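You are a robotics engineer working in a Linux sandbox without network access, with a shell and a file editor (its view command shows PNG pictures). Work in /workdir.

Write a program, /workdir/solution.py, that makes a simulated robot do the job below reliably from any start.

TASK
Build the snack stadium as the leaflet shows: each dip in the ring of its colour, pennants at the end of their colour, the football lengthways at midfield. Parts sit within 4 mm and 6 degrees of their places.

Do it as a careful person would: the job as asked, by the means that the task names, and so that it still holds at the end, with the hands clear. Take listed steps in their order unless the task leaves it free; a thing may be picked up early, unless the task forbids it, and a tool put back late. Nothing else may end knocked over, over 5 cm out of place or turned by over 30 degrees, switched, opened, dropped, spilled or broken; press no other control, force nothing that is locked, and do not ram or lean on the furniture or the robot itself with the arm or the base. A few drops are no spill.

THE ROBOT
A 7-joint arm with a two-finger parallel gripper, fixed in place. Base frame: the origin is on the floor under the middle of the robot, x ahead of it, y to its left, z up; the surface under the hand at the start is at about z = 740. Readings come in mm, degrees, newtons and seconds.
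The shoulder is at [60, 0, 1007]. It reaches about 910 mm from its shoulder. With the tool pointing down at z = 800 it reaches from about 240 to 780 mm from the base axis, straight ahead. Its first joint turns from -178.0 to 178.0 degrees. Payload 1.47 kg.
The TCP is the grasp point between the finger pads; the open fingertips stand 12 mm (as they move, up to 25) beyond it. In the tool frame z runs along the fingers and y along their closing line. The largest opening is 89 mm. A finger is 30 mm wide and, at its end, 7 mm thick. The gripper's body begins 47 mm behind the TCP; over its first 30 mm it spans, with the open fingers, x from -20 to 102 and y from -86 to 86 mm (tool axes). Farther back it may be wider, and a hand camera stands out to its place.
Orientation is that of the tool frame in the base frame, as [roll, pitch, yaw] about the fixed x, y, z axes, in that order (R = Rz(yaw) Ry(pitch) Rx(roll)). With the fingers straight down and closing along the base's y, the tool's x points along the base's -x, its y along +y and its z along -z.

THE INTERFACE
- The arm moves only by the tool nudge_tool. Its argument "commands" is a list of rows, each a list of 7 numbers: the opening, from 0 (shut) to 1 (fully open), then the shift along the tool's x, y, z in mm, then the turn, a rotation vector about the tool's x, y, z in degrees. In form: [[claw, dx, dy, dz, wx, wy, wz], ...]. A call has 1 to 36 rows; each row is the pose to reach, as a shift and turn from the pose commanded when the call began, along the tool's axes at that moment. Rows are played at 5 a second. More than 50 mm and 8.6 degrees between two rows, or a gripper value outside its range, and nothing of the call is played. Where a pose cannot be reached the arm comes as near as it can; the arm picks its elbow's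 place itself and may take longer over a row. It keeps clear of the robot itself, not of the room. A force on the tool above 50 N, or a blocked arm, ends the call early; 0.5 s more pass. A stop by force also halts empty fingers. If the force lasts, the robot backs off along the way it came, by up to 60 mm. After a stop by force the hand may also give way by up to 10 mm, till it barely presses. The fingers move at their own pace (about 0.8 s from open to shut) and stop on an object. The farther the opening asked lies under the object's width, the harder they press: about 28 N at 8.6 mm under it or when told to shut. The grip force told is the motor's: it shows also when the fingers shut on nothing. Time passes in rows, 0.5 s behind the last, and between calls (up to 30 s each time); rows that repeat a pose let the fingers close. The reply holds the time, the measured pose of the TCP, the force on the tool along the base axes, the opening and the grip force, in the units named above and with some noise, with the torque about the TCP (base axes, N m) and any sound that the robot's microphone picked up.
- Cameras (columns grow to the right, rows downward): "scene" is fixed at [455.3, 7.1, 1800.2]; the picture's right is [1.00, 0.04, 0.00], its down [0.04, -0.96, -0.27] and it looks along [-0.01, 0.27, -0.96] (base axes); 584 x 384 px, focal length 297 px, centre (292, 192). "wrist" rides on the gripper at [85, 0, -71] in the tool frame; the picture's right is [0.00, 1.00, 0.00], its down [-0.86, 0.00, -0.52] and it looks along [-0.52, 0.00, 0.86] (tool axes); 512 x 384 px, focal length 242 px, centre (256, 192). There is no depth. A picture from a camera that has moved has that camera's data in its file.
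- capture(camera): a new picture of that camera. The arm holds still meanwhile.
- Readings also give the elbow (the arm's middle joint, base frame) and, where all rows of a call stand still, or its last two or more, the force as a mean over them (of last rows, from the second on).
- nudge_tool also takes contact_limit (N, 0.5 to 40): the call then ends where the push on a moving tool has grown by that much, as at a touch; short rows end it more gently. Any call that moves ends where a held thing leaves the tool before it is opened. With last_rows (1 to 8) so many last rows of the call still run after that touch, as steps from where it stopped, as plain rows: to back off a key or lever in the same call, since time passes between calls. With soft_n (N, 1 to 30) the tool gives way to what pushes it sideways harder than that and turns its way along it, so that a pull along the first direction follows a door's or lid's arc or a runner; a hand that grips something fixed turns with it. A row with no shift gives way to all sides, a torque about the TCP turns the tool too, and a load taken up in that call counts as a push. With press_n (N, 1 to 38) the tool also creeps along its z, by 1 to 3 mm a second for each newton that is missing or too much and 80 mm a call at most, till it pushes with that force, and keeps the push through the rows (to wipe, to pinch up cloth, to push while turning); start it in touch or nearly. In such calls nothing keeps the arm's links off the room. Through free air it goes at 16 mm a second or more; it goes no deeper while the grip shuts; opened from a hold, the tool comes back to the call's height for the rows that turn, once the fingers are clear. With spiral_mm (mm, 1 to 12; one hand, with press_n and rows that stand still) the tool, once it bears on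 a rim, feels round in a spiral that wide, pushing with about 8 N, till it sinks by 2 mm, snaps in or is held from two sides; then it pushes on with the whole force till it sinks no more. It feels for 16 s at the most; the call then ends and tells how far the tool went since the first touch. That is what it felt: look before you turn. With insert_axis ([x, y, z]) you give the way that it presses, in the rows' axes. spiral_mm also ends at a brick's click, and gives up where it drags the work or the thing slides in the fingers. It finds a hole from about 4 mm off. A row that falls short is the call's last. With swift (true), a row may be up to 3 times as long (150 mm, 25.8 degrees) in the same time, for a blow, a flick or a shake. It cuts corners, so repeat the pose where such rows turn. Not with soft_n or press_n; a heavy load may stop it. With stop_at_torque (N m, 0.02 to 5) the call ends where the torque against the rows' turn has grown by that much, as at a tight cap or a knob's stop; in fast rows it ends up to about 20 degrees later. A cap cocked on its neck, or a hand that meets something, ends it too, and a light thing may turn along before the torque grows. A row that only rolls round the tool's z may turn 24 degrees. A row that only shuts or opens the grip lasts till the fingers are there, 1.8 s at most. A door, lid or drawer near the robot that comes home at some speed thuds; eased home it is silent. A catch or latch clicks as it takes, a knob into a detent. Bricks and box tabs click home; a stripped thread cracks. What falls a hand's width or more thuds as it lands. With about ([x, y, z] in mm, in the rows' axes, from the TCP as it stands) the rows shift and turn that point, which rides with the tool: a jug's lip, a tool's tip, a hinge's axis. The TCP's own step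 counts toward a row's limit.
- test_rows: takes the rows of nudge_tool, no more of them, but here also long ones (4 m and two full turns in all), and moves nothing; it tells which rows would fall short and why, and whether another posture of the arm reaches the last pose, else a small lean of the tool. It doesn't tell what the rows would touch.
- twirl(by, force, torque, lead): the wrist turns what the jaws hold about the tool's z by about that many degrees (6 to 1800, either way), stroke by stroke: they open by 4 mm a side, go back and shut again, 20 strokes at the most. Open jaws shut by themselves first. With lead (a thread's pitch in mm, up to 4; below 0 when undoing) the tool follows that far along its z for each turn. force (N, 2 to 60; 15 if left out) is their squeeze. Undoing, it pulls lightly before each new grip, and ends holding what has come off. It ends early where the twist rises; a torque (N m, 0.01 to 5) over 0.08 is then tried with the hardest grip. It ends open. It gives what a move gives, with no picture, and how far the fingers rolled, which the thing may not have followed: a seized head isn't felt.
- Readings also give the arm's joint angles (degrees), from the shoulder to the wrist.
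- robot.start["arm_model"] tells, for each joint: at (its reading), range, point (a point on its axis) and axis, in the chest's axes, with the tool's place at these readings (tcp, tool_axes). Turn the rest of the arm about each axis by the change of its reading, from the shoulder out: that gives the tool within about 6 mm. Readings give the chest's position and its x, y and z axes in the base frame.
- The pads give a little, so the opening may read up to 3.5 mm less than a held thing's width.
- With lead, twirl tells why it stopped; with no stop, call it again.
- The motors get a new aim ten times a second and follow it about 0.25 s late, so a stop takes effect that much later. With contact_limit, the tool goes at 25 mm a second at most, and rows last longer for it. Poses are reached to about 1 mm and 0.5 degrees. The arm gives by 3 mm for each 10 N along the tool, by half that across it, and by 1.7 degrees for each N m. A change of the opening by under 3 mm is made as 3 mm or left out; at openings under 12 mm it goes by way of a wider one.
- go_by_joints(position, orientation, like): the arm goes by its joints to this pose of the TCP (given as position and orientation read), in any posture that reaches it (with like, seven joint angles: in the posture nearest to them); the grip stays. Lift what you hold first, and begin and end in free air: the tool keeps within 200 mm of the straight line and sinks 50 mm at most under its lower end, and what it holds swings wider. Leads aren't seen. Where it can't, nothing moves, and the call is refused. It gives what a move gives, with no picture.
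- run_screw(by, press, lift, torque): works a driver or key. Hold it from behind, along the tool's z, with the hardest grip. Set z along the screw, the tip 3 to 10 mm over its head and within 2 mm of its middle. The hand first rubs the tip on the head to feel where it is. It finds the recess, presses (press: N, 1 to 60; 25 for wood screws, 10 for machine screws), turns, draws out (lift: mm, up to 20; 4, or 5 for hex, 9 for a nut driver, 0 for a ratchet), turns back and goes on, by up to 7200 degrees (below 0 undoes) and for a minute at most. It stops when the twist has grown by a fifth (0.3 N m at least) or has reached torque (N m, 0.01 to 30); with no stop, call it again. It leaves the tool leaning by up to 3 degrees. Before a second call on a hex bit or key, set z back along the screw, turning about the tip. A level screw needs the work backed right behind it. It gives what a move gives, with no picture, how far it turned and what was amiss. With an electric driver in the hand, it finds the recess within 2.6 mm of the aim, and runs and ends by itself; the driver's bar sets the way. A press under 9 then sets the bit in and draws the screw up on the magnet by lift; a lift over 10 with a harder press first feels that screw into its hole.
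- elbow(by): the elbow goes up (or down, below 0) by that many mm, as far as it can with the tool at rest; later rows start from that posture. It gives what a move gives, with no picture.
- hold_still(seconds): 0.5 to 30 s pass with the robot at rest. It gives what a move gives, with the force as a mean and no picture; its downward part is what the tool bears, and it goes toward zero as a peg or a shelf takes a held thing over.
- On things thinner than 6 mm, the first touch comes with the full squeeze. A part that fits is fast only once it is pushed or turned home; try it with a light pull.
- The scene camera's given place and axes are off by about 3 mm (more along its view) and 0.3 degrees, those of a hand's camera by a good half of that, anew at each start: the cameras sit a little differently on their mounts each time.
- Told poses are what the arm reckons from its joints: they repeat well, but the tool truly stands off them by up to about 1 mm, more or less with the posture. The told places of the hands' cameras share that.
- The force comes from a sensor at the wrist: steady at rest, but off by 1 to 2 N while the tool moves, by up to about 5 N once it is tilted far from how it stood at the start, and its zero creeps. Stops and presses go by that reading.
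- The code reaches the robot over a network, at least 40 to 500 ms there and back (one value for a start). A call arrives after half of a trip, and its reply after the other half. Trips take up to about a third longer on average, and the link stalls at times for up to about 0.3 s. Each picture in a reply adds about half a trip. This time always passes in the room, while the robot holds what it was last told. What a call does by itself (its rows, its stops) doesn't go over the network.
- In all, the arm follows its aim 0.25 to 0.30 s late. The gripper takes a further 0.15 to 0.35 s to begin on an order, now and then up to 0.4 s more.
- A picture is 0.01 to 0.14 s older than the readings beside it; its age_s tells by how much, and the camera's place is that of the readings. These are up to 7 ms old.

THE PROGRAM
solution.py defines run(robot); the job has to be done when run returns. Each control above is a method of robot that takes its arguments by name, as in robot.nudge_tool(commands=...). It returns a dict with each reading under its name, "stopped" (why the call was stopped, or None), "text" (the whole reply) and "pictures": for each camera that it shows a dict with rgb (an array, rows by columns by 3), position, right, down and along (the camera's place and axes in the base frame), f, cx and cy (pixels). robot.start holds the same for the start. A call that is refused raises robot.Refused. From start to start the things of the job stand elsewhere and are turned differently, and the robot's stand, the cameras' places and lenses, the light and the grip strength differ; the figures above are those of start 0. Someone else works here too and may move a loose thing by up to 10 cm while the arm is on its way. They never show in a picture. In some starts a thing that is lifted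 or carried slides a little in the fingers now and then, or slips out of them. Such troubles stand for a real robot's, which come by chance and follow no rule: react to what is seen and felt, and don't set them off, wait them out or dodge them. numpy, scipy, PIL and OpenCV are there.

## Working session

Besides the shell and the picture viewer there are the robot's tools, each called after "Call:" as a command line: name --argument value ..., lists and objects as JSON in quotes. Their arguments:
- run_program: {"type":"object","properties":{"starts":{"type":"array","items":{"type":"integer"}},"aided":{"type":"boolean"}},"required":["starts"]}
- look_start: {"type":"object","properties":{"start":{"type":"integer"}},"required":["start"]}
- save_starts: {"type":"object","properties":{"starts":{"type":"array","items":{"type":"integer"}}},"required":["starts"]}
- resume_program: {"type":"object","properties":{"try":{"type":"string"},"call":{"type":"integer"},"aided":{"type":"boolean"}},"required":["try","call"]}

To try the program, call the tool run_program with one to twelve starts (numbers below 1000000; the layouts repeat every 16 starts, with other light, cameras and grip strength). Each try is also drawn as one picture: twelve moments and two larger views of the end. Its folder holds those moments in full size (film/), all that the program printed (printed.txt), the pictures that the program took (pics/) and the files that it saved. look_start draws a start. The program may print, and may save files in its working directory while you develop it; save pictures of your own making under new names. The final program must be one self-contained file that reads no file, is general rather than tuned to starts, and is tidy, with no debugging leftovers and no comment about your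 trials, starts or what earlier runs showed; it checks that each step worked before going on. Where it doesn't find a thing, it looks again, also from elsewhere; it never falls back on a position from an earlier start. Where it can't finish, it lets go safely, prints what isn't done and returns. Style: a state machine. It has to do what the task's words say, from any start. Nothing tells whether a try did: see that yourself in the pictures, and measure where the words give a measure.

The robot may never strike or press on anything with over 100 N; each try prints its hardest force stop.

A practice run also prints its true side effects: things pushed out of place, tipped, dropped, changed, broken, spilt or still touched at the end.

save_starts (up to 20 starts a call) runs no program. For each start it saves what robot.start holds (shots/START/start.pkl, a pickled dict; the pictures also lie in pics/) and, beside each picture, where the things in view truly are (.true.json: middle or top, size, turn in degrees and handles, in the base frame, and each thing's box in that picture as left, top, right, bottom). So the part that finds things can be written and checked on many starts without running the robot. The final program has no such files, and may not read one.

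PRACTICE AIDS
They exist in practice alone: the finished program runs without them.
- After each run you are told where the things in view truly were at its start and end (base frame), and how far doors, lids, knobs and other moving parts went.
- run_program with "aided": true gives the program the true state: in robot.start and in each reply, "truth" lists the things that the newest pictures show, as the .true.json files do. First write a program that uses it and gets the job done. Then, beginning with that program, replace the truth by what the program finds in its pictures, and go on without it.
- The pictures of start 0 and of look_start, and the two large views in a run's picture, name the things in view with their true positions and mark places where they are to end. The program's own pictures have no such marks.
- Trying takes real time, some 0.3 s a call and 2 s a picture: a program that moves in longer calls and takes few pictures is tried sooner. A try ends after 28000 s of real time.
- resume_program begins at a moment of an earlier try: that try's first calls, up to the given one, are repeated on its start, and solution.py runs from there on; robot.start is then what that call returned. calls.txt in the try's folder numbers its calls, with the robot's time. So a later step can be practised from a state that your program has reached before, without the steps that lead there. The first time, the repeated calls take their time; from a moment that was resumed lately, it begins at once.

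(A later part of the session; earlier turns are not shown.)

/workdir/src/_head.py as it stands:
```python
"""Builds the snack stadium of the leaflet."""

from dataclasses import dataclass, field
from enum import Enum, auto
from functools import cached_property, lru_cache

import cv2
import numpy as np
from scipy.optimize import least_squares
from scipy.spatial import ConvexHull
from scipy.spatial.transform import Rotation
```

```bash
cd /workdir && cat src/h_job.py
```

```text
# ---------------------------------------------------------------- the job

OVER_ALL = 128.0
MOST_ATTEMPTS = 6


class State(Enum):
    SURVEY = auto()
    CALIBRATE = auto()
    CHOOSE = auto()
    SEARCH = auto()
    APPROACH = auto()
    GRASP = auto()
    CARRY = auto()
    ALIGN = auto()
    INSERT = auto()
    RELEASE = auto()
    VERIFY = auto()
    RECOVER = auto()
    PUT_BACK = auto()
    INSPECT = auto()
    FINISH = auto()
    END = auto()


def raised(T, mm):
    return shift(0, 0, mm) @ T


class Job:
    def __init__(self, robot):
        self.arm = Arm(robot)
        self.slots = leaflet_steps()
        scene = Picture(robot.start["pictures"]["scene"])
        middle = scene.eye + scene.camera[:3, 2] * (NOMINAL_TABLE - scene.eye[2]) / scene.camera[2, 2]
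        self.world = World(self.slots, middle)
        self.plan = self.held = self.source = None
        self.surveys = self.searches = self.inspections = self.mishaps = self.tries = 0
        self.calibrated = False

    def work(self):
        state = State.SURVEY
        while state is not State.END:
            try:
                state = getattr(self, state.name.lower())()
            except (Interrupted, self.arm.robot.Refused) as reason:
                print("Interrupted in {}: {}".format(state.name, reason))
                self.mishaps += 1
                state = State.RECOVER if self.mishaps < 25 else State.END
        self.report()

    # ---- helpers

    def open_slots(self):
        return [slot for slot in self.slots if not any(thing.slot is slot for thing in self.world.things)]

    def bulk(self):
        """Points on the hand and on what it holds, in the tool frame."""
        points = hand_shape(round(max(self.arm.claw, self.arm.opening))).skin
        return points if self.held is None else np.r_[points, apply(self.held, self.plan.thing.shape.skin)]

    def terrain(self):
        return self.world.terrain(*([] if self.held is None else [self.plan.thing]))

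    def above(self, T, terrain):
        """The pose, raised till hand and load are over everything."""
        points = apply(T, self.bulk())
        return raised(T, max(0, terrain.rise(points)[-1] + 8, self.world.table + OVER_ALL - points[:, 2].min()))

    def travel(self, goal, over=OVER_ALL):
        terrain = self.terrain()
        self.arm.settle(self.arm.route(self.arm.aim, self.above(goal, terrain), terrain, self.bulk(), self.world.table + over))

    def lower(self, goal, touch=5):
        """Go straight to the goal where nothing should be in the way."""
        if self.arm.play(straight(self.arm.aim, goal, 12), touch):
            raise Interrupted("something is in the way")
        self.arm.settle([goal])

    def view(self, point, spin, tilt, distance):
        """A tool pose from which the wrist camera sees the point clear of the fingers."""
        heading = bearing(point - self.arm.shoulder) + spin
        tool = flat(*point, heading) @ FLIP @ turn("y", tilt)
        return tool @ shift(*-self.arm.told_mount[:3, 3] - distance * unit(np.array([-0.4, 0, 0.92])))

    def look_around(self, point, spins, distance):
        pictures = []
        tilt = np.interp(norm((point - self.arm.shoulder)[:2]), [250, 500, 800], [0, 25, 38])
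        for spin in sorted(spins, reverse=bool(self.arm.polar(self.arm.aim)[3] > 0)):
            self.travel(self.view(point, spin, tilt, distance))
            pictures.append(self.arm.look())
        return pictures

    def watch(self, picture, point):
        """Check the board and the loose things around the point; what is gone becomes lost."""
        for thing in self.world.things:
            wanted = thing.at is not None and thing.base is None and thing.kind is not LEAFLET
            if wanted and not (self.held is not None and thing is self.plan.thing):
                near = norm(apply(thing.at, thing.shape.corners)[:, :2] - point[:2], axis=1).min() < 170
                if near and self.world.confirm(thing, [picture]) is False:
                    thing.lose()

    def pick_pose(self):
        plan = self.plan
        return plan.thing.at @ plan.pick.turned @ plan.grip.tool @ plan.pick.lean

    def built_in(self, kind, point):
        """The part of this kind that sits nearest to the point."""
        placed = [thing for thing in self.world.things if thing.kind is kind and thing.slot]
        return min(placed, key=lambda thing: norm(thing.at[:2, 3] - point[:2]))

    def bearers(self):
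        """The parts that are to take the held one."""
        kind, seat = self.plan.slot.kind, self.world.board.at @ self.plan.slot.seat
        if kind in WALLS:
            return [self.built_in(TOWER, apply(seat, (x, 0, 0))) for x in (-130, 130)]
        if kind is SCOREBOARD:
            return [self.built_in(LONG_WALL, seat[:3, 3])]
        return [self.built_in(TOWER, seat[:3, 3])] if kind in PENNANTS.values() else []

    def target(self):
        """Where the held part is to end, going by where its bearers really stand."""
        kind, seat = self.plan.slot.kind, self.world.board.at @ self.plan.slot.seat
        bearers = [inv(seat) @ thing.at for thing in self.bearers()]
        if kind in WALLS:
            a, b = (min(apply(T, circle(11, TOWER_HEIGHT, n=4)), key=lambda p: abs(p[0])) for T in bearers)
            seat = seat @ flat(*(a + b)[:2] / 2, 0, bearing(b - a))
        elif kind is SCOREBOARD:
            seat = seat @ shift(0, apply(bearers[0], (0, 0, WALL_HEIGHT))[1], 0)
        elif bearers:
            seat = seat @ shift(*apply(bearers[0], (0, 0, TOWER_HEIGHT))[:2], 0)
        return seat @ self.plan.place.turned

    def place_pose(self, height=0.0):
        return raised(self.target(), height) @ inv(self.held)

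    def misplacement(self, thing, slot):
        """How far (mm, degrees) the thing is from its seat."""
        seat = self.world.board.at @ slot.seat
        if thing.kind.period == 0:
            return gap(seat @ turn("z", bearing((inv(seat) @ thing.at)[:3, 0])), thing.at)
        return min((gap(seat @ turned, thing.at) for turned in thing.kind.turns), key=lambda errors: errors[1])

    def check_grip(self):
        if abs(self.arm.opening - self.plan.grip.width) > 3:
            raise Interrupted("the {} is not in the hand".format(self.plan.thing.kind.name))

    def measure_held(self, picture):
        """Update where the part sits in the hand."""
        kind = self.plan.thing.kind
        spread = (1.5, 0.2, 1.0, kind.wobble[0], 1.0, kind.wobble[1])
        found = fit(kind.shape, picture.tool @ self.held, [picture], spread, frame=picture.tool, reaches=(6, 4, 3, 2, 1.5, 1.5))
        if found.support > 0.3:
            self.held = inv(picture.tool) @ found.at
        self.plan.thing.put(picture.tool @ self.held)

    # ---- states

    def survey(self):
        """Look the whole table over, from other places each time, for whatever is lost."""
        arm, world = self.arm, self.world
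        self.surveys += 1
        offset = (0, 9, -9)[self.surveys % 3 - 1]
        side = np.sign(arm.polar(arm.aim)[0] - bearing(world.middle - arm.shoulder))
        stations = [(450, 33, 415, a) for a in (40, 13, -13, -40)] + [(640, 33, 415, a) for a in (-46, -23)]
        stations += [(805, 62, 525, -12), (640, 33, 415, 0), (805, 62, 525, 12), (640, 33, 415, 23), (640, 33, 415, 46)]
        arm.set_jaws(FULL_OPENING)
        pictures = []
        for radius, tilt, distance, azimuth in stations:
            spot = flat(*arm.shoulder[:2], world.table, bearing(world.middle - arm.shoulder) + side * azimuth + offset)
            self.travel(self.view(apply(spot, (radius, 0, 0)), 0, tilt, distance), over=275)
            pictures.append(arm.look())
        for thing in world.things:
            if thing.at is not None and thing.base is None and world.confirm(thing, pictures) is False:
                thing.lose()
        world.find(world.lost(), pictures, world.middle, 600)
        if world.lost() and self.surveys < 2 or world.board.at is None and self.surveys < 4:
            return State.SURVEY
        if world.board.at is None:
            return State.FINISH
        return State.CHOOSE if self.calibrated else State.CALIBRATE

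    def calibrate(self):
        """Learn the wrist camera's true mount and the table's height from views of the board."""
        arm, world = self.arm, self.world
        pictures, fits = [], []
        for spin, tilt, distance in ((-130, 0, 255), (-45, 22, 225), (45, 0, 255), (130, 22, 225), (0, 10, 225)):
            self.travel(self.view(apply(world.board.at, (0, 0, DECK)), spin, tilt, distance))
            pictures.append(arm.look())
            fits.append(world.measure(world.board, world.board.at, pictures[-1:], (5, 5, 5, 1, 1, 2))[0])
            if fits[-1].support < 0.5:
                world.board.lose()
                return State.SEARCH
        arm.mount, board = calibrate(pictures, fits)
        for thing in world.things:
            if thing.at is not None:
                thing.put(raised(thing.at, board[2, 3] - world.table))
        world.table, self.calibrated = board[2, 3], True
        world.board.put(board)
        return State.CHOOSE

    def search(self):
        """Look for each lost thing around where it was, and then everywhere."""
        world = self.world
        self.searches += 1
        for thing in world.lost():
            if thing.at is None and thing.last_seen is not None:
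                point = np.r_[thing.last_seen[:2, 3], world.table]
                self.arm.set_jaws(FULL_OPENING)
                pictures = self.look_around(point, (-50, 0, 50), 330)
                world.find(world.lost(), pictures, point, 150 + norm(thing.shape.corners, axis=1).max())
        if any(thing.last_seen is not None for thing in world.lost()):
            for thing in world.lost():
                thing.last_seen = None
            return State.SURVEY
        return State.CHOOSE if self.calibrated else State.CALIBRATE

    def choose(self):
        """Take the next open seat of the leaflet's first unfinished step, and a part and grip for it."""
        arm, world = self.arm, self.world
        if any(thing.last_seen is not None for thing in world.lost()):
            return State.SEARCH if self.searches < 20 else State.FINISH
        waiting = self.open_slots()
        if not waiting:
            return State.INSPECT
        slots = [slot for slot in waiting if slot.step == waiting[0].step and slot.attempts < MOST_ATTEMPTS]
        things = [thing for thing in world.things
                  if thing.at is not None and thing.slot is None and any(slot.kind is thing.kind for slot in slots)]
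        for self.plan in plans(arm, world, things, slots)[:25]:
            terrain, hand = world.terrain(self.plan.thing), hand_shape(round(self.plan.pick.opening)).skin
            pick, place = self.pick_pose(), self.target() @ self.plan.grip.tool
            lowest = world.table + OVER_ALL
            if arm.reaches(arm.route(arm.aim, pick, terrain, hand, lowest) + arm.route(pick, place, terrain, hand, lowest)):
                return State.APPROACH
        return State.FINISH

    def approach(self):
        """Come down around the part in stages, and look at each whether all is still as it was."""
        arm, world, plan = self.arm, self.world, self.plan
        arm.claw = plan.pick.opening
        self.travel(self.pick_pose())
        top = apply(plan.thing.at, plan.thing.shape.corners)[:, 2].max()
        low = top + 15 - apply(self.pick_pose(), self.bulk())[:, 2].min()
        for height in (low, 0, None):
            picture = arm.look()
            self.watch(picture, plan.thing.at[:3, 3])
            if any(thing.last_seen is not None for thing in world.lost()):
                return State.CHOOSE
            if height is not None:
                if crowding(world.terrain(plan.thing), self.pick_pose(), plan.grip, plan.pick.opening) == np.inf:
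                    plan.slot.attempts += 0.5
                    return State.CHOOSE
                self.lower(raised(self.pick_pose(), height))
        return State.GRASP

    def grasp(self):
        arm, plan = self.arm, self.plan
        plan.slot.attempts += 1
        self.source = plan.thing.at @ plan.pick.turned
        self.held = inv(plan.grip.tool)
        offset = apply(inv(arm.at), apply(self.source, plan.grip.tool[:3, 3]))
        self.held = shift(offset[0], 0, offset[2]) @ self.held
        arm.set_jaws(max(0, plan.grip.width - plan.thing.kind.squeeze))
        self.check_grip()
        if arm.play(straight(arm.aim, raised(arm.aim, 30), 10), touch=15):
            raise Interrupted("the {} is caught".format(plan.thing.kind.name))
        self.check_grip()
        self.tries = 0
        return State.CARRY

    def carry(self):
        self.travel(self.place_pose())
        self.check_grip()
        return State.ALIGN

    def align(self):
        """Measure part and seat in one picture, first from high up and then from just over the seat."""
        arm, world, kind = self.arm, self.world, self.plan.thing.kind
        for height in (kind.entry + 12, None):
            picture = arm.look()
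            self.measure_held(picture)
            if world.confirm(world.board, [picture]) is False:
                return State.PUT_BACK
            for thing in self.bearers():
                world.confirm(thing, [picture])
            if height is not None:
                self.lower(self.place_pose(height))
                self.check_grip()
        return State.INSERT

    def wiggle(self, start, goal, sway, rows, touch):
        """Go from start to goal while sway(phase) moves the tool to and fro. Returns whether a push ended it."""
        step = untwist(inv(start) @ goal)
        return self.arm.play([sway(np.pi * k / 3) @ start @ twist(step * k / rows) for k in range(1, rows)] + [goal], touch)

    def start_wall(self):
        """Feed the end under the camera into its slot first, then tip the other end down into its own."""
        arm, kind = self.arm, self.plan.thing.kind
        half, hand = kind.shape.corners[:, 0].max(), inv(self.held)
        pitch = np.degrees(9 / (2 * half))

        def wall(height, along=0.0, tip=0.0):
            return self.target() @ shift(along, 0, kind.entry + height) @ about((half, 0, 0), turn("y", tip)) @ hand

        def sideways(phase):
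            return shift(*1.0 * np.sin(phase) * self.target()[:3, 1])

        def yawing(phase):
            return about(apply(self.target(), (half, 0, 0)), turn("z", np.degrees(1.4 * np.sin(phase) / (2 * half))))

        arm.settle(straight(arm.aim, wall(3, -0.7, pitch), 5))
        if self.wiggle(wall(2, -0.7, pitch), wall(-5, -0.7, pitch), sideways, 18, 8):
            return False
        return not self.wiggle(wall(-5, 0.4, pitch), wall(-5, 0.4), yawing, 30, 8)

    def insert(self):
        """Lower the part till it is home; where it catches, ease it round under a light push."""
        arm, kind = self.arm, self.plan.thing.kind
        self.tries += 1
        if kind in WALLS:
            started = self.start_wall()
        else:
            arm.settle(straight(arm.aim, self.place_pose(kind.entry + 3), 5))
            started = True
        for radius in (0.8, 1.3, 1.8, None) if started else ():
            arm.play(straight(arm.aim, self.place_pose(-2), 6), kind.press)
            arm.rest()
            self.check_grip()
            left = arm.at[2, 3] - self.place_pose()[2, 3]
            if left < 1.8:
                return State.RELEASE
            if radius:
                self.wiggle(self.place_pose(left - 0.5), self.place_pose(left - 2.5),
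                            lambda phase: shift(radius * np.cos(phase), radius * np.sin(phase), 0), 13, 12)
        arm.settle(straight(arm.aim, self.place_pose(kind.entry + 15), 8))
        return State.ALIGN if self.tries < 3 else State.PUT_BACK

    def let_go(self, opening):
        """Open the hand and draw it up clear of the part."""
        arm, thing = self.arm, self.plan.thing
        thing.put(arm.at @ self.held)
        self.held = None
        arm.set_jaws(opening)
        top = apply(thing.at, thing.shape.corners)[:, 2].max()
        arm.settle(straight(arm.aim, raised(arm.aim, top + 30 - apply(arm.aim, self.bulk())[:, 2].min()), 15))

    def release(self):
        self.let_go(self.plan.place.opening)
        return State.VERIFY

    def verify(self):
        world, thing, slot = self.world, self.plan.thing, self.plan.slot
        picture = self.arm.look()
        world.confirm(world.board, [picture])
        found, _ = world.measure(thing, self.target(), [picture], (2, 2, 0.5, 0.3, 0.3, 3))
        if found.support < 0.35:
            thing.lose()
            return State.CHOOSE
        thing.put(found.at, world.board)
        distance, angle = self.misplacement(thing, slot)
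        if distance < 2.8 and angle < 4:
            thing.slot = slot
        return State.CHOOSE

    def put_back(self):
        """Return the held part to where it was taken from."""
        arm = self.arm
        self.travel(self.source @ inv(self.held))
        self.measure_held(arm.look())
        arm.play(straight(arm.aim, raised(self.source, -2) @ inv(self.held), 8), 4)
        self.let_go(self.plan.pick.opening)
        return State.CHOOSE

    def recover(self):
        """Back away upward, and carry on with the part if it is still in the hand."""
        arm = self.arm
        arm.rest()
        if self.held is not None and abs(arm.opening - self.plan.grip.width) > 3:
            self.plan.thing.put(arm.at @ self.held)
            self.plan.thing.lose()
            self.held = None
            arm.set_jaws(self.plan.pick.opening)
        arm.settle(straight(arm.aim, self.above(arm.aim, self.terrain()), 15))
        if self.held is None:
            return State.CHOOSE
        self.tries += 1
        return State.CARRY if self.tries < 3 else State.PUT_BACK

    def inspect(self):
        """Look the finished stadium over from all sides; a part that is out of place is done again."""
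        world = self.world
        self.inspections += 1
        self.arm.set_jaws(FULL_OPENING)
        pictures = self.look_around(apply(world.board.at, (0, 0, DECK)), (-110, -35, 35, 110), 330)
        world.confirm(world.board, pictures)
        for thing in world.things:
            if thing.slot:
                found, _ = world.measure(thing, thing.at, pictures, (2, 2, 2, 1, 1, 3))
                thing.put(found.at, world.board)
                distance, angle = self.misplacement(thing, thing.slot)
                if found.count > 40 and found.support < 0.25:
                    thing.lose()
                elif distance > 3.5 or angle > 5:
                    thing.slot = None
        return State.CHOOSE if self.open_slots() and self.inspections < 3 else State.FINISH

    def finish(self):
        self.arm.settle(straight(self.arm.aim, self.above(self.arm.aim, self.terrain())))
        return State.END

    def report(self):
        for slot in self.open_slots():
            print("Not done:", slot)
        if not self.open_slots():
            print("The snack stadium is built.")


def run(robot):
    Job(robot).work()
```

```bash
cd /workdir && cat dev/harness.py dev/lib.py dev/build.py tmp/t8.py tmp/t9.py; ls runs; du -sh runs
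```

```text
# ---- development harness
import pickle as _pk, time as _tm, traceback as _tb
np.set_printoptions(precision=2, suppress=True, linewidth=200)
_LOG=[]; _ST={'state':'','job':None,'t':0}; _out=open('debug.txt','w')
def _p(*a): print('%6.1f'%_ST['t'],*a,file=_out,flush=True)
class _R:
    def __init__(s,r): s.r=r; s.start=r.start; s.Refused=r.Refused; s.n=0
    def __getattr__(s,name):
        def call(**kw):
            a=getattr(s.r,name)(**kw); s.n+=1; _ST['t']=a.get('time',_ST['t']); j=_ST['job']
            if name=='capture':
                c=a['pictures'][kw['camera']]
                _LOG.append(dict(kind='pic',n=s.n,t=_ST['t'],state=_ST['state'],shot=dict(c,rgb=cv2.imencode('.png',c['rgb'])[1]),truth=a.get('truth'),opening=j.arm.opening,mount=j.arm.mount,told=j.arm.told_mount,held=j.held,table=j.world.table,
                    cur=j.world.things.index(j.plan.thing) if j.plan else None,things=[(t.kind.name,t.at,t.slot is not None) for t in j.world.things]))
                _p('   pic',len(_LOG)-1,'call',s.n)
            elif name=='test_rows':
                if a.get('would fall short'): _p('   test:',a['text'][:200])
            elif name=='nudge_tool':
                extra=[l for l in a['text'].split('\n') if l.split(':')[0] not in('time','position','orientation','ft_force','ft_torque','opening','grasp_force','joint angles','elbow','chest position','chest axes')]
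                if _ST['state'] in('insert','grasp','release','put_back') or extra:
                    e=''
                    if j.held is not None and _ST['state']=='insert':
                        T=pose(a['position'],Rotation.from_euler('xyz',a['orientation'],degrees=True).as_matrix()); e=untwist(inv(j.target())@T@j.held)
                        e=str(e)+' F%s M%s'%(j.target()[:3,:3].T@a['ft_force'],j.target()[:3,:3].T@a['ft_torque'])
                    else: e='z%.1f F%s M%s'%(a['position'][2],a['ft_force'],a['ft_torque'])
                    _p('   c%d'%s.n,len(kw['commands']),e,'w%.1f g%.0f'%(a['opening'],a['grasp_force']),' | '.join(extra).replace('the force on the tool changed by as much as was asked; the commanded pose now lies on the row\'s line, as far along as the tool got','TOUCH')[:250])
            return a
        return call
def _wrap(name):
    f=getattr(Job,name)
    def g(self):
        _ST['state']=name; _ST['job']=self; t0=_tm.process_time(); _p(name.upper(),'call',self.arm.robot.n); r=f(self); pl=self.plan
        if name=='choose' and r is State.APPROACH:
            _p('  ',pl.slot,'cost %.1f grip %.1f pick %.1f place %.1f open %d/%d'%(pl.cost,pl.grip.cost,pl.pick.cost,pl.place.cost,pl.pick.opening,pl.place.opening),'at',pl.grip.tool[:3,3],'pick',self.arm.polar(self.pick_pose()).round(),'place',self.arm.polar(self.target()@pl.grip.tool).round(),'cpu %.1f'%(_tm.process_time()-t0))
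        if name in('survey','search'): _p('   lost',[t.kind.name for t in self.world.lost()],'cpu %.1f'%(_tm.process_time()-t0))
        if name=='calibrate': _p('   mount',untwist(self.arm.mount),'table',self.world.table)
        if name=='verify' and pl.thing.at is not None: _p('   placed',pl.thing.kind.name,untwist(inv(self.world.board.at@pl.slot.seat@pl.place.turned)@pl.thing.at),'OK' if pl.thing.slot else 'BAD')
        if name=='inspect':
            for t in self.world.things:
                if t.slot: _p('   final',t.kind.name,np.round(self.misplacement(t,t.slot),1))
        return r
    setattr(Job,name,g)
for _s in State:
    if _s is not State.END: _wrap(_s.name.lower())
_measure=World.measure
def _m(self,thing,start,*a,**k):
    f,p=_measure(self,thing,start,*a,**k); j=_ST['job']
    if _ST['state'] not in('survey',) and (f.count>=25 and f.support<.45 or _ST['state'] in('verify','align','inspect','search') or j.plan and thing is j.plan.thing): _p('     fit',thing.kind.name,'s%.2f p%.2f n%d'%(f.support,p,f.count),untwist(inv(start)@f.at))
    return f,p
World.measure=_m
_mh=Job.measure_held
def _h(self,picture):
    r=_mh(self,picture); f=fit(self.plan.thing.shape,picture.tool@self.held,[picture],[1e-3]*6,reaches=(1.5,)); _p('     held s%.2f n%d'%(f.support,f.count),untwist(self.held@self.plan.grip.tool)); return r
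Job.measure_held=_h
_print=print
def print(*a,**k):
    if 'file' not in k: _p('!!',*a)
    _print(*a,**k)
def run(robot):
    try: Job(_R(robot)).work()
    except Exception: print(_tb.format_exc())
    finally: _pk.dump(_LOG,open('log.pkl','wb'))
import sys,pickle,time; sys.path.insert(0,'dev'); sys.path.insert(0,'tmp')
import build
open('tmp/sol.py','w').write(build.text())
from sol import *
from sv import RUN,load,sheet,crop
np.set_printoptions(precision=2,suppress=True,linewidth=170)
def pic(c,mount=np.eye(4),name=''):
    return Picture(c) if c['rgb'].shape[1]!=512 else Picture(c,mount,c['at'],c['opening'])
def draw(p,bodies,others=(),box=None,k=2,gain=1.3,pad=12,maxs=640):
    uvs=[visible_edges(s,T,p,[b for b in list(bodies)+list(others) if b[1] is not T])[1] for s,T in bodies]; uv=np.concatenate(uvs)
    if box=='auto' and len(uv):
        lo=np.maximum(uv.min(0)-pad,0).astype(int); hi=(uv.max(0)+pad).astype(int); k=min(8,maxs/(hi-lo).max())
    else: lo=np.array([0,0]); hi=np.array(p.image.shape[1::-1])
    im=np.clip(p.image[lo[1]:hi[1],lo[0]:hi[0],::-1]*gain,0,255).astype(np.uint8); im=cv2.resize(im,None,fx=k,fy=k,interpolation=cv2.INTER_CUBIC)
    for u in (uv-lo+.5)*k-.5: cv2.circle(im,tuple(np.round(u).astype(int)),1 if k>1.5 else 0,(255,0,255),-1)
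    return im
def dims(make,par,free,views,reaches=(3,2,1.5,1.5,1.2),refit=None):
    """views: list of [pictures, T, others]; refit: spread for the pose of each view"""
    par=dict(par)
    for reach in reaches:
        s=make(**par); S=[make(**dict(par,**{k:par[k]+1e-3})) for k in free]; H=np.eye(len(free))*.05; g=np.zeros(len(free)); res=[]
        for v in views:
            if len(v)==3: v.append(v[1])
            if refit is not None: v[1]=fit(s,v[1],v[0],refit,v[2],reaches=(reach,),prior=v[3]).at
            T=v[1]; JJ=[];RR=[];WW=[]
            for p in v[0]:
                pts,uv,n=visible_edges(s,T,p,v[2])
                if not len(pts): continue
                e=apply(inv(T),p.eye); P0=apply(T,s.outline(e)[0]); idx=norm(P0[None]-pts[:,None],axis=2).argmin(1)
                o,st=nearest_edges(p,uv,n,reach); cols=[]
                for q in S:
                    P1=apply(T,q.outline(e)[0]); j=idx if len(P1)==len(P0) else None
                    if j is None: raise Exception('count')
                    cols.append(((p.project(P1[j])-uv)*n).sum(1)*1e3)
                if refit is not None:
                    for i in range(6): cols.append(((p.project(apply(T@twist(np.eye(6)[i]*1e-3)@inv(T),pts))-uv)*n).sum(1)*1e3)
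                JJ.append(np.array(cols).T); RR.append(o); WW.append(np.clip((st-2)/12,0,1)/(1+(o/(.4*reach))**2)**2); res+=list(o[st>8])
            if not JJ: continue
            J,r,w=map(np.concatenate,(JJ,RR,WW)); h=J.T@(J*w[:,None]); b=J.T@(w*r); m=len(free)
            if refit is not None:
                K=inv(h[m:,m:]+np.diag(1/np.square(refit))); H+=h[:m,:m]-h[:m,m:]@K@h[m:,:m]; g+=b[:m]
            else: H+=h; g+=b
        d=np.linalg.solve(H,g)*1.3
        for k,x in zip(free,d): par[k]+=x
    print('med %.2f n %d'%(np.median(np.abs(res)),len(res)),' '.join('%s=%.2f(%.2f)'%(k,par[k],x) for k,x in zip(free,np.sqrt(np.diag(inv(H)))*.5)))
    return par
import glob,sys
def text(upto='z'):
    fs=['src/_head.py']+sorted(f for f in glob.glob('src/[a-z]*.py') if f[4]<=upto)
    return '\n\n\n'.join(open(f).read().strip('\n') for f in fs)+'\n'
if __name__=='__main__':
    t=text()
    for extra in sys.argv[1:]: t+='\n\n'+open(extra).read()
    open('solution.py','w').write(t); compile(t,'solution.py','exec'); print(t.count('\n'),'lines')
import sys; sys.path.insert(0,'dev')
from lib import *
CAL=pickle.load(open('tmp/cal.pkl','rb')); TR=pickle.load(open('tmp/truth.pkl','rb'))
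class R: pass
for k in map(int,sys.argv[1:]):
    r=R(); r.start=pickle.load(open(f'shots/{k}/start.pkl','rb')); J=Job(r); W=J.world
    L=load(RUN[k]); P=[pic(c,CAL[k][0]) for n,c in L.items() if n[:3] in('far',) or n in('near1','near3')]
    t0=time.time(); W.find([t for t in W.lost() if t.kind is not LEAFLET],P,W.middle,600); print('start',k,'%.1fs'%(time.time()-t0),'lost',[t.kind.name for t in W.lost()],'missed',[t['name'] for t in TR[k] if min(norm(x.at[:2,3]-t['centre'][:2]) for x in W.things if x.at is not None)>3 and 'penn' not in t['name']])
    pickle.dump([t.at for t in W.things],open(f'tmp/world{k}.pkl','wb'))
    H=W.things[2].at
    print('  pennants',[untwist(inv(H)@t.at)[[0,1,5]].round().tolist() for t in W.things if 'pennant' in t.kind.name and t.at is not None][1:],'leaflet',untwist(inv(W.board.at)@W.things[1].at)[[0,1,5]].round() if W.things[1].at is not None else None)
import sys; sys.path.insert(0,'dev')
from lib import *
import sol, cProfile, pstats
m=World.measure
def mm(self,thing,start,*a,**k):
    f,p=m(self,thing,start,*a,**k); print('   ',thing.kind.name,'s%.2f p%.2f n%d'%(f.support,p,f.count),untwist(f.at)[[0,1,2,5]],untwist(inv(start)@f.at)[[0,1,5]]) if 'penn' in thing.kind.name or 'short' in thing.kind.name else 0; return f,p
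World.measure=mm
cProfile.run(open('tmp/t8.py').read(),'tmp/prof'); pstats.Stats('tmp/prof').sort_stats('tottime').print_stats(8)
002_start1
003_start0
004_start0
005_start0
006_start0
007_start4
008_start0
008_start1
008_start10
008_start11
008_start12
008_start2
008_start3
008_start5
008_start6
008_start7
008_start8
008_start9
009_start13
009_start14
009_start15
010_start0
452M	runs
```

View /workdir/start0/pics/000_scene.png

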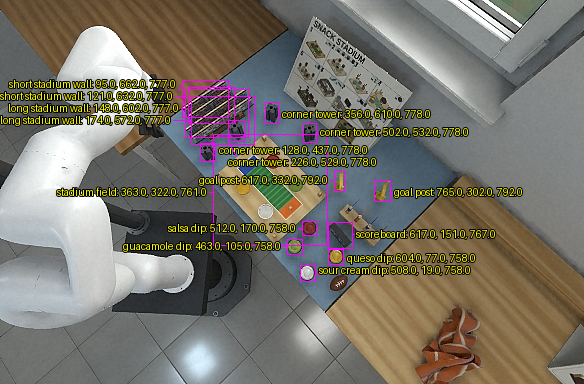

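```bash
cd /workdir && python dev/build.py dev/harness.py
```

```text
1460 lines
```

Call:
run_program --starts '[0]' --aided true

```text
start 0: the program ran to its end; ended at 951 s after 440 calls; force stops 0; side effects: st tower0 on the floor; picture: runs/011_start0/film.png
truly, at the start (base frame, mm): stadium field middle [363.0, 322.0, 761.0], turned -45.0 degrees; corner tower middle [128.0, 437.0, 778.0], turned -80.0 degrees; corner tower middle [226.0, 529.0, 778.0], turned -32.0 degrees; corner tower middle [502.0, 532.0, 778.0], turned 21.0 degrees; corner tower middle [356.0, 610.0, 778.0], turned -23.0 degrees; long stadium wall middle [174.0, 572.0, 777.0], turned 41.0 degrees; long stadium wall middle [148.0, 602.0, 777.0], turned 41.0 degrees; short stadium wall middle [121.0, 632.0, 777.0], turned 41.0 degrees; short stadium wall middle [95.0, 662.0, 777.0], turned 41.0 degrees; salsa dip middle [512.0, 170.0, 758.0], turned -45.0 degrees; guacamole dip middle [463.0, 105.0, 758.0], turned -74.0 degrees; queso dip middle [604.0, 77.0, 758.0], turned -42.0 degrees; sour cream dip middle [508.0, 19.0, 758.0], turned -41.0 degrees; goal post middle [765.0, 302.0, 792.0], turned -16.0 degrees; goal post middle [617.0, 332.0, 792.0], turned -180.0 degrees; scoreboard middle [617.0, 151.0, 767.0], turned 131.0 degrees
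truly, at the end (base frame, mm): stadium field middle [583.0, 412.0, 775.0], turned -52.0 degrees; corner tower middle [6.0, 309.0, 18.0], turned -70.0 degrees; corner tower middle [761.0, 364.0, 817.0], turned -52.0 degrees; corner tower middle [403.0, 465.0, 791.0], turned 39.0 degrees; corner tower middle [587.0, 229.0, 817.0], turned -51.0 degrees; long stadium wall middle [-30.0, 699.0, 777.0], turned 57.0 degrees; long stadium wall middle [-61.0, 720.0, 777.0], turned 57.0 degrees; short stadium wall middle [-95.0, 742.0, 777.0], turned 57.0 degrees; short stadium wall middle [-129.0, 763.0, 777.0], turned 57.0 degrees; salsa dip middle [389.0, 763.0, 763.0], turned 153.0 degrees; guacamole dip middle [625.0, 459.0, 788.0], turned 86.0 degrees; queso dip middle [380.0, 550.0, 763.0], turned -43.0 degrees; sour cream dip middle [517.0, 387.0, 788.0], turned 140.0 degrees; goal post middle [391.0, 586.0, 750.0], turned 138.0 degrees; goal post middle [650.0, 327.0, 828.0], turned 129.0 degrees; scoreboard middle [617.0, 151.0, 767.0], turned 131.0 degrees
Interrupted in PUT_BACK: the arm fell short
Interrupted in RECOVER: the arm fell short
Interrupted in SEARCH: the arm fell short
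Not done: the tower at (-150, 110) on the board
Not done: the tower at (150, 110) on the board
Not done: the tower at (-150, -110) on the board
Not done: the long wall at (0, 110) on the board
Not done: the long wall at (0, -110) on the board
Not done: the short wall at (150, 0) on the board
Not done: the short wall at (-150, 0) on the board
Not done: the scoreboard at (0, 110) on the board
Not done: the blue pennant at (-150, 110) on the board
Not done: the orange pennant at (150, 110) on the board
Not done: the orange pennant at (150, -110) on the board
Not done: the blue pennant at (-150, -110) on the board
```

```bash
cd /workdir && head -c 14000 runs/011_start0/debug.txt
```

```text
   0.0 SURVEY call 0
   1.5    c1 4 z1071.4 F[-0.1, -0.2, 0.0] M[0.02, 0.0, 0.01] w89.0 g0 mean force: [-0.01, -0.01, 0.01] | joints allow a turn about the tool's z of: [270.0, -80.0]
   7.7    c2 27 z1044.1 F[-0.2, -0.2, 0.1] M[0.02, -0.03, -0.01] w89.0 g0 mean force: [-0.28, -0.27, 0.13] | joints allow a turn about the tool's z of: [220.0, -220.0]
   7.7    pic 0 call 3
  11.0    c4 11 z1043.6 F[-0.1, -0.3, 0.2] M[0.01, 0.0, 0.01] w89.0 g0 mean force: [0.02, -0.34, 0.12] | joints allow a turn about the tool's z of: [180.0, -220.0]
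  11.0    pic 1 call 5
  14.3    c6 11 z1043.2 F[-0.1, -0.3, 0.1] M[0.02, 0.0, 0.02] w89.0 g0 mean force: [0.13, -0.21, 0.16] | joints allow a turn about the tool's z of: [140.0, -220.0]
  14.3    pic 2 call 7
  17.6    c8 11 z1043.9 F[0.2, 0.0, 0.1] M[0.0, 0.03, 0.0] w89.0 g0 mean force: [0.19, -0.06, 0.17] | joints allow a turn about the tool's z of: [90.0, -220.0]
  17.6    pic 3 call 9
  21.1    c10 12 z1043.7 F[0.0, 0.0, 0.4] M[-0.01, 0.04, 0.0] w89.0 g0 mean force: [0.36, -0.01, 0.22] | joints allow a turn about the tool's z of: [180.0, -220.0]
  21.1    pic 4 call 11
  24.8    c12 13 z1043.3 F[0.1, -0.2, 0.1] M[0.0, 0.04, 0.02] w89.0 g0 mean force: [0.18, -0.03, 0.29] | joints allow a turn about the tool's z of: [180.0, -180.0]
  24.8    pic 5 call 13
  28.4    c14 12 z1042.8 F[0.0, -0.2, 0.7] M[-0.04, 0.09, 0.03] w89.0 g0 mean force: [0.03, -0.17, 0.57] | joints allow a turn about the tool's z of: [280.0, -280.0]
  28.4    pic 6 call 15
  31.9    c16 12 z1043.4 F[0.1, -0.4, 0.3] M[0.01, 0.04, 0.03] w89.0 g0 mean force: [0.08, -0.18, 0.11] | joints allow a turn about the tool's z of: [210.0, -180.0]
  31.9    pic 7 call 17
  35.4    c18 12 z1042.5 F[-0.1, -0.5, 0.4] M[-0.02, 0.03, 0.05] w89.0 g0 mean force: [-0.21, -0.38, 0.63] | joints allow a turn about the tool's z of: [280.0, -240.0]
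  35.4    pic 8 call 19
  38.9    c20 12 z1043.3 F[0.0, -0.2, 0.2] M[0.02, 0.0, 0.01] w89.0 g0 mean force: [-0.07, -0.26, 0.17] | joints allow a turn about the tool's z of: [210.0, -180.0]
  38.9    pic 9 call 21
  42.6    c22 13 z1044.2 F[-0.1, -0.3, 0.2] M[0.01, -0.01, 0.01] w89.0 g0 mean force: [-0.28, -0.29, 0.26] | joints allow a turn about the tool's z of: [200.0, -170.0]
  42.6    pic 10 call 23
  42.6    lost [] cpu 61.1
  42.6 CALIBRATE call 23
  80.8    c24 36 z918.2 F[0.3, 0.2, 0.1] M[-0.04, 0.04, 0.0] w89.0 g0 joints allow a turn about the tool's z of: [50.0, -300.0]
  82.4    c25 4 z915.2 F[-0.1, 0.0, 0.2] M[-0.01, -0.02, 0.0] w89.0 g0 mean force: [0.05, 0.02, 0.06] | joints allow a turn about the tool's z of: [50.0, -300.0]
  82.4    pic 11 call 26
  88.2    c27 23 z884.5 F[0.3, 0.0, 0.1] M[-0.01, 0.04, 0.0] w89.0 g0 mean force: [0.3, -0.05, 0.13] | joints allow a turn about the tool's z of: [130.0, -250.0]
  88.2    pic 12 call 28
  94.2    c29 24 z914.9 F[0.0, 0.0, 0.1] M[0.0, 0.0, -0.01] w89.0 g0 mean force: [0.09, 0.08, 0.04] | joints allow a turn about the tool's z of: [210.0, -130.0]
  94.2    pic 13 call 30
 100.0    c31 23 z885.2 F[0.0, -0.1, 0.0] M[0.01, 0.01, 0.0] w89.0 g0 mean force: [0.01, -0.03, -0.01] | joints allow a turn about the tool's z of: [330.0, -30.0]
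 100.0    pic 14 call 32
 107.5    c33 32 z886.0 F[0.0, 0.1, 0.0] M[-0.02, 0.01, 0.0] w89.0 g0 mean force: [0.07, 0.03, 0.03] | joints allow a turn about the tool's z of: [180.0, -170.0]
 107.5    pic 15 call 34
 107.5    mount [ 0.24  0.98  0.19 -0.01  0.05 -0.11] table 739.7819289528263
 107.5 CHOOSE call 34
 107.5    the white dip at (62, -74) on the board cost 1.7 grip 0.7 pick 0.0 place 1.0 open 70/70 at [ 0.  0. 39.] pick [  3. 450. 779.  -3.  -0.   0.] place [ 37. 373. 791.  -7.   0.  -0.] cpu 5.3
 107.5 APPROACH call 35
 118.5    c36 18 z879.6 F[0.3, 0.1, 0.1] M[-0.01, 0.05, -0.01] w70.1 g0 mean force: [0.19, 0.17, 0.01] | joints allow a turn about the tool's z of: [170.0, -170.0]
 118.5    pic 16 call 37
 118.5      fit white dip s0.66 p0.87 n167 [-0.48 -1.62 -0.27  0.   -0.01 -0.  ]
 122.7    c38 9 z808.6 F[0.3, 0.1, 0.1] M[-0.02, 0.05, 0.0] w70.1 g0 joints allow a turn about the tool's z of: [180.0, -180.0]
 124.2    c39 4 z808.7 F[0.1, 0.0, 0.0] M[0.0, 0.02, 0.01] w70.1 g0 mean force: [0.06, 0.08, 0.09] | joints allow a turn about the tool's z of: [180.0, -180.0]
 124.2    pic 17 call 40
 124.2      fit yellow dip s0.40 p0.57 n87 [-0.39  0.15  0.16 -0.01  0.   -0.  ]
 124.2      fit white dip s0.58 p0.58 n169 [-0.42 -0.01  0.15 -0.01  0.    0.  ]
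 126.7    c41 4 z778.4 F[0.2, -0.1, 0.2] M[0.0, 0.03, 0.0] w70.1 g0 joints allow a turn about the tool's z of: [210.0, -220.0]
 128.2    c42 4 z778.7 F[0.4, -0.1, 0.1] M[0.01, 0.06, 0.0] w70.1 g0 mean force: [0.18, 0.09, 0.02] | joints allow a turn about the tool's z of: [210.0, -220.0]
 128.2    pic 18 call 43
 128.2      fit yellow dip s0.39 p0.52 n65 [-0.07 -0.25 -0.03 -0.01  0.01  0.  ]
 128.2      fit white dip s0.52 p0.55 n171 [-0.06 -0.24  0.09  0.01  0.02 -0.  ]
 128.2 GRASP call 43
 130.8    c44 4 z778.8 F[0.3, 0.2, 0.3] M[0.02, 0.03, 0.0] w49.3 g18 mean force: [0.21, 0.08, 0.16] | joints allow a turn about the tool's z of: [210.0, -220.0]
 132.9    c45 5 z808.2 F[0.2, 0.0, -0.9] M[-0.01, 0.02, 0.0] w49.3 g18 joints allow a turn about the tool's z of: [180.0, -180.0]
 132.9 CARRY call 45
 137.5    c46 19 z906.2 F[0.2, 0.1, -1.0] M[-0.01, 0.03, 0.0] w49.3 g17 mean force: [0.06, 0.15, -0.92] | joints allow a turn about the tool's z of: [190.0, -190.0]
 137.5 ALIGN call 46
 137.5    pic 19 call 47
 137.5      held s0.45 n162 [-0.51  0.01 -0.64 -0.81  0.03 -0.  ]
 137.5      fit board s0.96 p0.81 n408 [-0.5  -0.51 -0.01  0.09  0.04  0.05]
 142.7    c48 13 z808.2 F[0.0, 0.0, -0.9] M[0.0, 0.0, 0.0] w49.3 g19 joints allow a turn about the tool's z of: [170.0, -180.0]
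 144.3    c49 4 z808.4 F[0.2, 0.1, -0.9] M[-0.02, 0.03, 0.0] w49.3 g18 mean force: [0.13, 0.15, -0.84] | joints allow a turn about the tool's z of: [170.0, -180.0]
 144.3    pic 20 call 50
 144.3      held s0.44 n162 [-0.41  0.05 -0.87 -0.52 -0.06 -0.  ]
 144.3      fit board s0.98 p0.80 n238 [-0.21 -0.24  0.28  0.06 -0.06  0.  ]
 144.3 INSERT call 50
 146.6    c51 6 [ 0.24 -0.21  8.87  0.36  0.   -0.1 ] F[ 0.26 -0.15 -0.7 ] M[0.03 0.05 0.01] w49.3 g18 mean force: [0.1, 0.26, -0.77] | joints allow a turn about the tool's z of: [160.0, -180.0]
 148.1    c52 3 [-0.4   0.2   0.27 -0.14  0.2   0.4 ] F[ 0.81 -0.01  0.2 ] M[-0.02  0.06  0.  ] w49.3 g18 joints allow a turn about the tool's z of: [160.0, -180.0] | stopped in row 3: TOUCH
 149.5    c53 3 [-0.49  0.25  0.27 -0.14  0.2   0.4 ] F[0.6  0.23 0.2 ] M[-0.04  0.03  0.01] w49.3 g18 mean force: [0.56, 0.25, 0.14] | joints allow a turn about the tool's z of: [160.0, -180.0]
 149.5 RELEASE call 53
 151.7    c54 4 z790.8 F[0.2, 0.1, -0.2] M[-0.02, 0.04, 0.0] w70.1 g0 mean force: [0.21, 0.16, 0.09] | joints allow a turn about the tool's z of: [160.0, -180.0]
 154.0    c55 8 z836.7 F[0.0, 0.2, 0.1] M[-0.02, 0.0, 0.0] w70.1 g0 mean force: [0.04, 0.09, -0.01] | joints allow a turn about the tool's z of: [170.0, -180.0]
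 154.0 VERIFY call 55
 154.0    pic 21 call 56
 154.0      fit board s0.98 p0.83 n298 [ 0.04  0.03 -0.26 -0.02  0.02 -0.01]
 154.0      fit white dip s0.70 p0.87 n144 [-0.02  0.64 -0.37 -0.05 -0.01  0.  ]
 154.0    placed white dip [-0.02  0.64 -0.37 -0.05 -0.01  0.  ] OK
 154.0 CHOOSE call 56
 154.0    the yellow dip at (-62, -74) on the board cost 1.9 grip 0.7 pick 0.1 place 1.0 open 70/70 at [ 0.  0. 39.] pick [  8. 551. 779.  37.   0.  -0.] place [ 56. 377. 791.   4.  -0.  -0.] cpu 3.0
 154.0 APPROACH call 57
 162.0    c58 18 z887.1 F[0.1, 0.0, -0.2] M[0.0, 0.02, 0.0] w70.1 g0 mean force: [0.17, -0.04, 0.01] | joints allow a turn about the tool's z of: [220.0, -170.0]
 162.0    pic 22 call 59
 162.0      fit yellow dip s0.65 p0.84 n167 [ 0.48  0.26 -0.26 -0.01  0.01  0.  ]
 166.4    c60 10 z808.7 F[0.2, 0.0, 0.3] M[-0.01, 0.03, 0.01] w70.1 g0 joints allow a turn about the tool's z of: [250.0, -170.0]
 167.9    c61 4 z809.2 F[0.2, 0.0, 0.2] M[0.0, 0.03, 0.0] w70.1 g0 mean force: [0.07, 0.02, 0.14] | joints allow a turn about the tool's z of: [250.0, -170.0]
 167.9    pic 23 call 62
 167.9      fit yellow dip s0.67 p0.63 n171 [-0.64 -0.58  0.01 -0.   -0.01 -0.  ]
 170.4    c63 4 z778.5 F[0.3, 0.0, 0.1] M[0.0, 0.05, 0.01] w70.1 g0 joints allow a turn about the tool's z of: [250.0, -170.0]
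 171.9    c64 4 z778.6 F[0.1, -0.1, 0.1] M[0.01, 0.02, 0.0] w70.1 g0 mean force: [0.09, -0.04, 0.03] | joints allow a turn about the tool's z of: [250.0, -170.0]
 171.9    pic 24 call 65
 171.9      fit yellow dip s0.62 p0.48 n162 [-0.17 -0.06  0.25 -0.    0.02 -0.  ]
 171.9 GRASP call 65
 174.7    c66 4 z778.7 F[0.4, -0.2, 0.4] M[0.0, 0.03, 0.0] w49.6 g18 mean force: [0.2, -0.02, 0.28] | joints allow a turn about the tool's z of: [250.0, -170.0]
 176.8    c67 5 z808.9 F[0.1, -0.2, -1.0] M[0.03, 0.02, 0.0] w49.6 g18 joints allow a turn about the tool's z of: [250.0, -170.0]
 176.8 CARRY call 67
 182.6    c68 25 z905.3 F[0.2, 0.0, -1.0] M[-0.01, 0.04, 0.0] w49.6 g18 mean force: [-0.01, -0.02, -0.9] | joints allow a turn about the tool's z of: [200.0, -170.0]
 182.6 ALIGN call 68
 182.6    pic 25 call 69
 182.6      held s0.50 n169 [ 0.6  -0.01  0.14  0.61 -0.23 -0.  ]
 182.6      fit board s0.96 p0.91 n411 [-0.02 -0.21 -0.14 -0.03 -0.03  0.02]
 187.7    c70 13 z808.6 F[0.2, 0.1, -0.8] M[-0.02, 0.04, 0.0] w49.6 g18 joints allow a turn about the tool's z of: [170.0, -170.0]
 189.2    c71 4 z808.9 F[0.1, 0.0, -0.8] M[-0.01, 0.02, 0.01] w49.6 g18 mean force: [0.08, -0.04, -0.77] | joints allow a turn about the tool's z of: [170.0, -170.0]
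 189.2    pic 26 call 72
 189.2      held s0.46 n169 [ 0.62 -0.03  0.18  0.64 -0.25 -0.  ]
 189.2      fit board s0.98 p0.78 n215 [ 0.09 -0.5   0.28  0.    0.03 -0.  ]
 189.2 INSERT call 72
 191.5    c73 6 [-0.74  0.52  9.2   0.07  0.25 -0.11] F[ 0.09  0.05 -0.7 ] M[-0.01  0.02  0.  ] w49.6 g18 mean force: [0.05, 0.14, -0.77] | joints allow a turn about the tool's z of: [170.0, -170.0]
 193.2    c74 3 [ 0.35  0.49 -0.6   0.27 -0.05 -0.11] F[-0.01  0.22  0.3 ] M[-0.    0.01 -0.01] w49.6 g18 joints allow a turn about the tool's z of: [170.0, -170.0] | stopped in row 3: TOUCH
 194.6    c75 3 [ 0.35  0.42 -0.6   0.17 -0.05 -0.11] F[-0.14  0.04  0.  ] M[ 0.   -0.02 -0.  ] w49.6 g18 mean force: [0.02, -0.01, 0.26] | joints allow a turn about the tool's z of: [170.0, -170.0]
 194.6 RELEASE call 75
 196.5    c76 4 z790.9 F[-0.1, 0.0, 0.2] M[-0.01, -0.01, 0.01] w70.1 g0 mean force: [0.04, 0.0, 0.14] | joints allow a turn about the tool's z of: [170.0, -170.0]
 198.9    c77 8 z836.3 F[0.2, -0.1, 0.1] M[0.02, 0.04, 0.0] w70.4 g0 mean force: [0.09, -0.09, 0.2] | joints allow a turn about the tool's z of: [180.0, -170.0]
 198.9 VERIFY call 77
 198.9    pic 27 call 78
 198.9      fit board s0.99 p0.88 n292 [ 0.02  0.42 -0.25  0.03 -0.01  0.02]
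 198.9      fit yellow dip s0.71 p0.81 n144 [-0.65 -0.07 -0.18  0.01 -0.03 -0.  ]
 198.9    placed yellow dip [-0.65 -0.07 -0.18  0.01 -0.03 -0.  ] OK
 198.9 CHOOSE call 78
 198.9    the green dip at (62, 74) on the board cost 2.0 grip 0.0 pick 1.0 place 1.0 open 70/70 at [ 0.  0. 35.] pick [ 15. 418. 775.   0.   0.   0.] place [ 40. 520. 787.   6.  -0.  -0.] cpu 2.0
 198.9 APPROACH call 79
 205.8    c80 18 z887.6 F[-0.1, -0.1, 0.1] M[0.01, -0.01, 0.0] w70.4 g0 mean force: [-0.04, -0.06, 0.02] | joints allow a turn about the tool's z of: [170.0, -170.0]
 205.8    pic 28 call 81
 205.8      fit green dip s0.61 p0.82 n168 [-0.22 -0.68 -0.13  0.   -0.    0.  ]
 210.2    c82 10 z809.0 F[-0.1, 0.0, 0.2] M[-0.01, -0.01, 0.01] w70.1 g0 joints allow a turn about the tool's z of: [170.0, -180.0]
 211.7    c83 4 z809.2 F[-0.1, -0.1, 0.1] M[0.0, -0.01, 0.01] w70.1 g0 mean force: [-0.02, 0.01, 0.22] | joints allow a turn about the tool's z of: [170.0, -180.0]
 211.7    pic 29 call 84
 211.7      fit green dip s0.70 p0.74 n171 [-0.88 -0.33  0.06 -0.    0.01 -0.  ]
 214.3    c85 5 z775.4 F[0.1, 0.2, 0.4] M[-0.04, 0.02, 0.0] w70.1 g0 joints allow a turn about the tool's z of: [180.0, -220.0]
 215.9    c86 4 z775.4 F[0.1, 0.0, 0.3] M[-0.01, 0.02, 0.01] w70.1 g0 mean force: [0.05, 0.09, 0.26] | joints allow a turn about the tool's z of: [180.0, -220.0]
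 215.9    pic 30 call 87
 215.9      fit green dip s0.56 p0.61 n171 [-0.06 -0.04  0.39  0.01  0.02 -0.  ]
 215.9 GRASP call 87
 218.6    c88 4 z775.5 F[-0.2, 0.3, 0.6] M[-0.04, -0.02, 0.0] w49.3 g18 mean force: [-0.1, 0.09, 0.34] | joints allow a turn about the tool's z of: [180.0, -220.0]
 220.7    c89 5 z805.1 F[-0.2, -0.1, -0.8] M[0.0, -0.02, 0.0] w49.3 g18 joints allow a turn about the tool's z of: [180.0, -180.0]
 220.7 CARRY call 89
 225.1    c90 18 z903.4 F[0.1, -0.1, -0.8] M[0.0, 0.02, 0.0] w49.3 g19 mean force: [-0.02, 0.14, -0.81] | joints allow a turn about the tool's z of: [180.0, -180.0]
 225.1 ALIGN call 90
 225.1    pic 31 call 91
 225.1      held s0.57 n162 [ 0.11  0.1  -1.04  0.06 -0.41  0.  ]
 225.1      fit board s0.92 p0.80 n442 [-0.58  0.83 -0.15  0.1  -0.09 -0.31]
 230.2    c92 13 z804.3 F[0.3, 0.1, -0.7] M[-0.02, 0.05, 0.01] w49.3 g18 joints allow a turn about the tool's z of: [220.0, -210.0]
 231.8    c93 4 z804.2 F[0.1, 0.0, -0.9] M[-0.01, 0.02, 0.0] w49.3 g19 mean force: [0.05, 0.04, -0.82] | joints allow a turn about the tool's z of: [220.0, -210.0]
 231.8    pic 32 call 94
 231.8      held s0.53 n163 [ 0.3   0.15 -1.23  0.14 -0.36  0.  ]
 231.8      fit board s0.86 p0.70 n230 [ 0.52 -0.12 -0.17 -0.01  0.11  0.01]
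 231.8 INSERT call 94
 234.1    c95 6 [ 0.42  0.03  9.1   0.11 -0.13  0.15] F[-0.14  0.14 -0.8 ] M[-0.03 -0.03  0.01] w49.3 g18 mean force: [-0.03, 0.05, -0.75] | joints allow a turn about the tool's z of: [220.0, -210.0]
 235.7    c96 3 [ 0.5  -0.09  1.5  -0.19  0.07 -0.25] F[-0.63  0.22  0.6 ] M[-0.05 -0.01 -0.01] w49.3 g19 joints allow a turn about the tool's z of: [220.0, -210.0] | stopped in row 3: TOUCH
 237.0    c97 3 [ 0.5  -0.09  1.5  -0.19  0.07 -0.25] F[-0.14 -0.14  0.4 ] M[-0.02  0.05 -0.01] w49.3 g18 mean force: [-0.27, -0.28, 0.42] 
```

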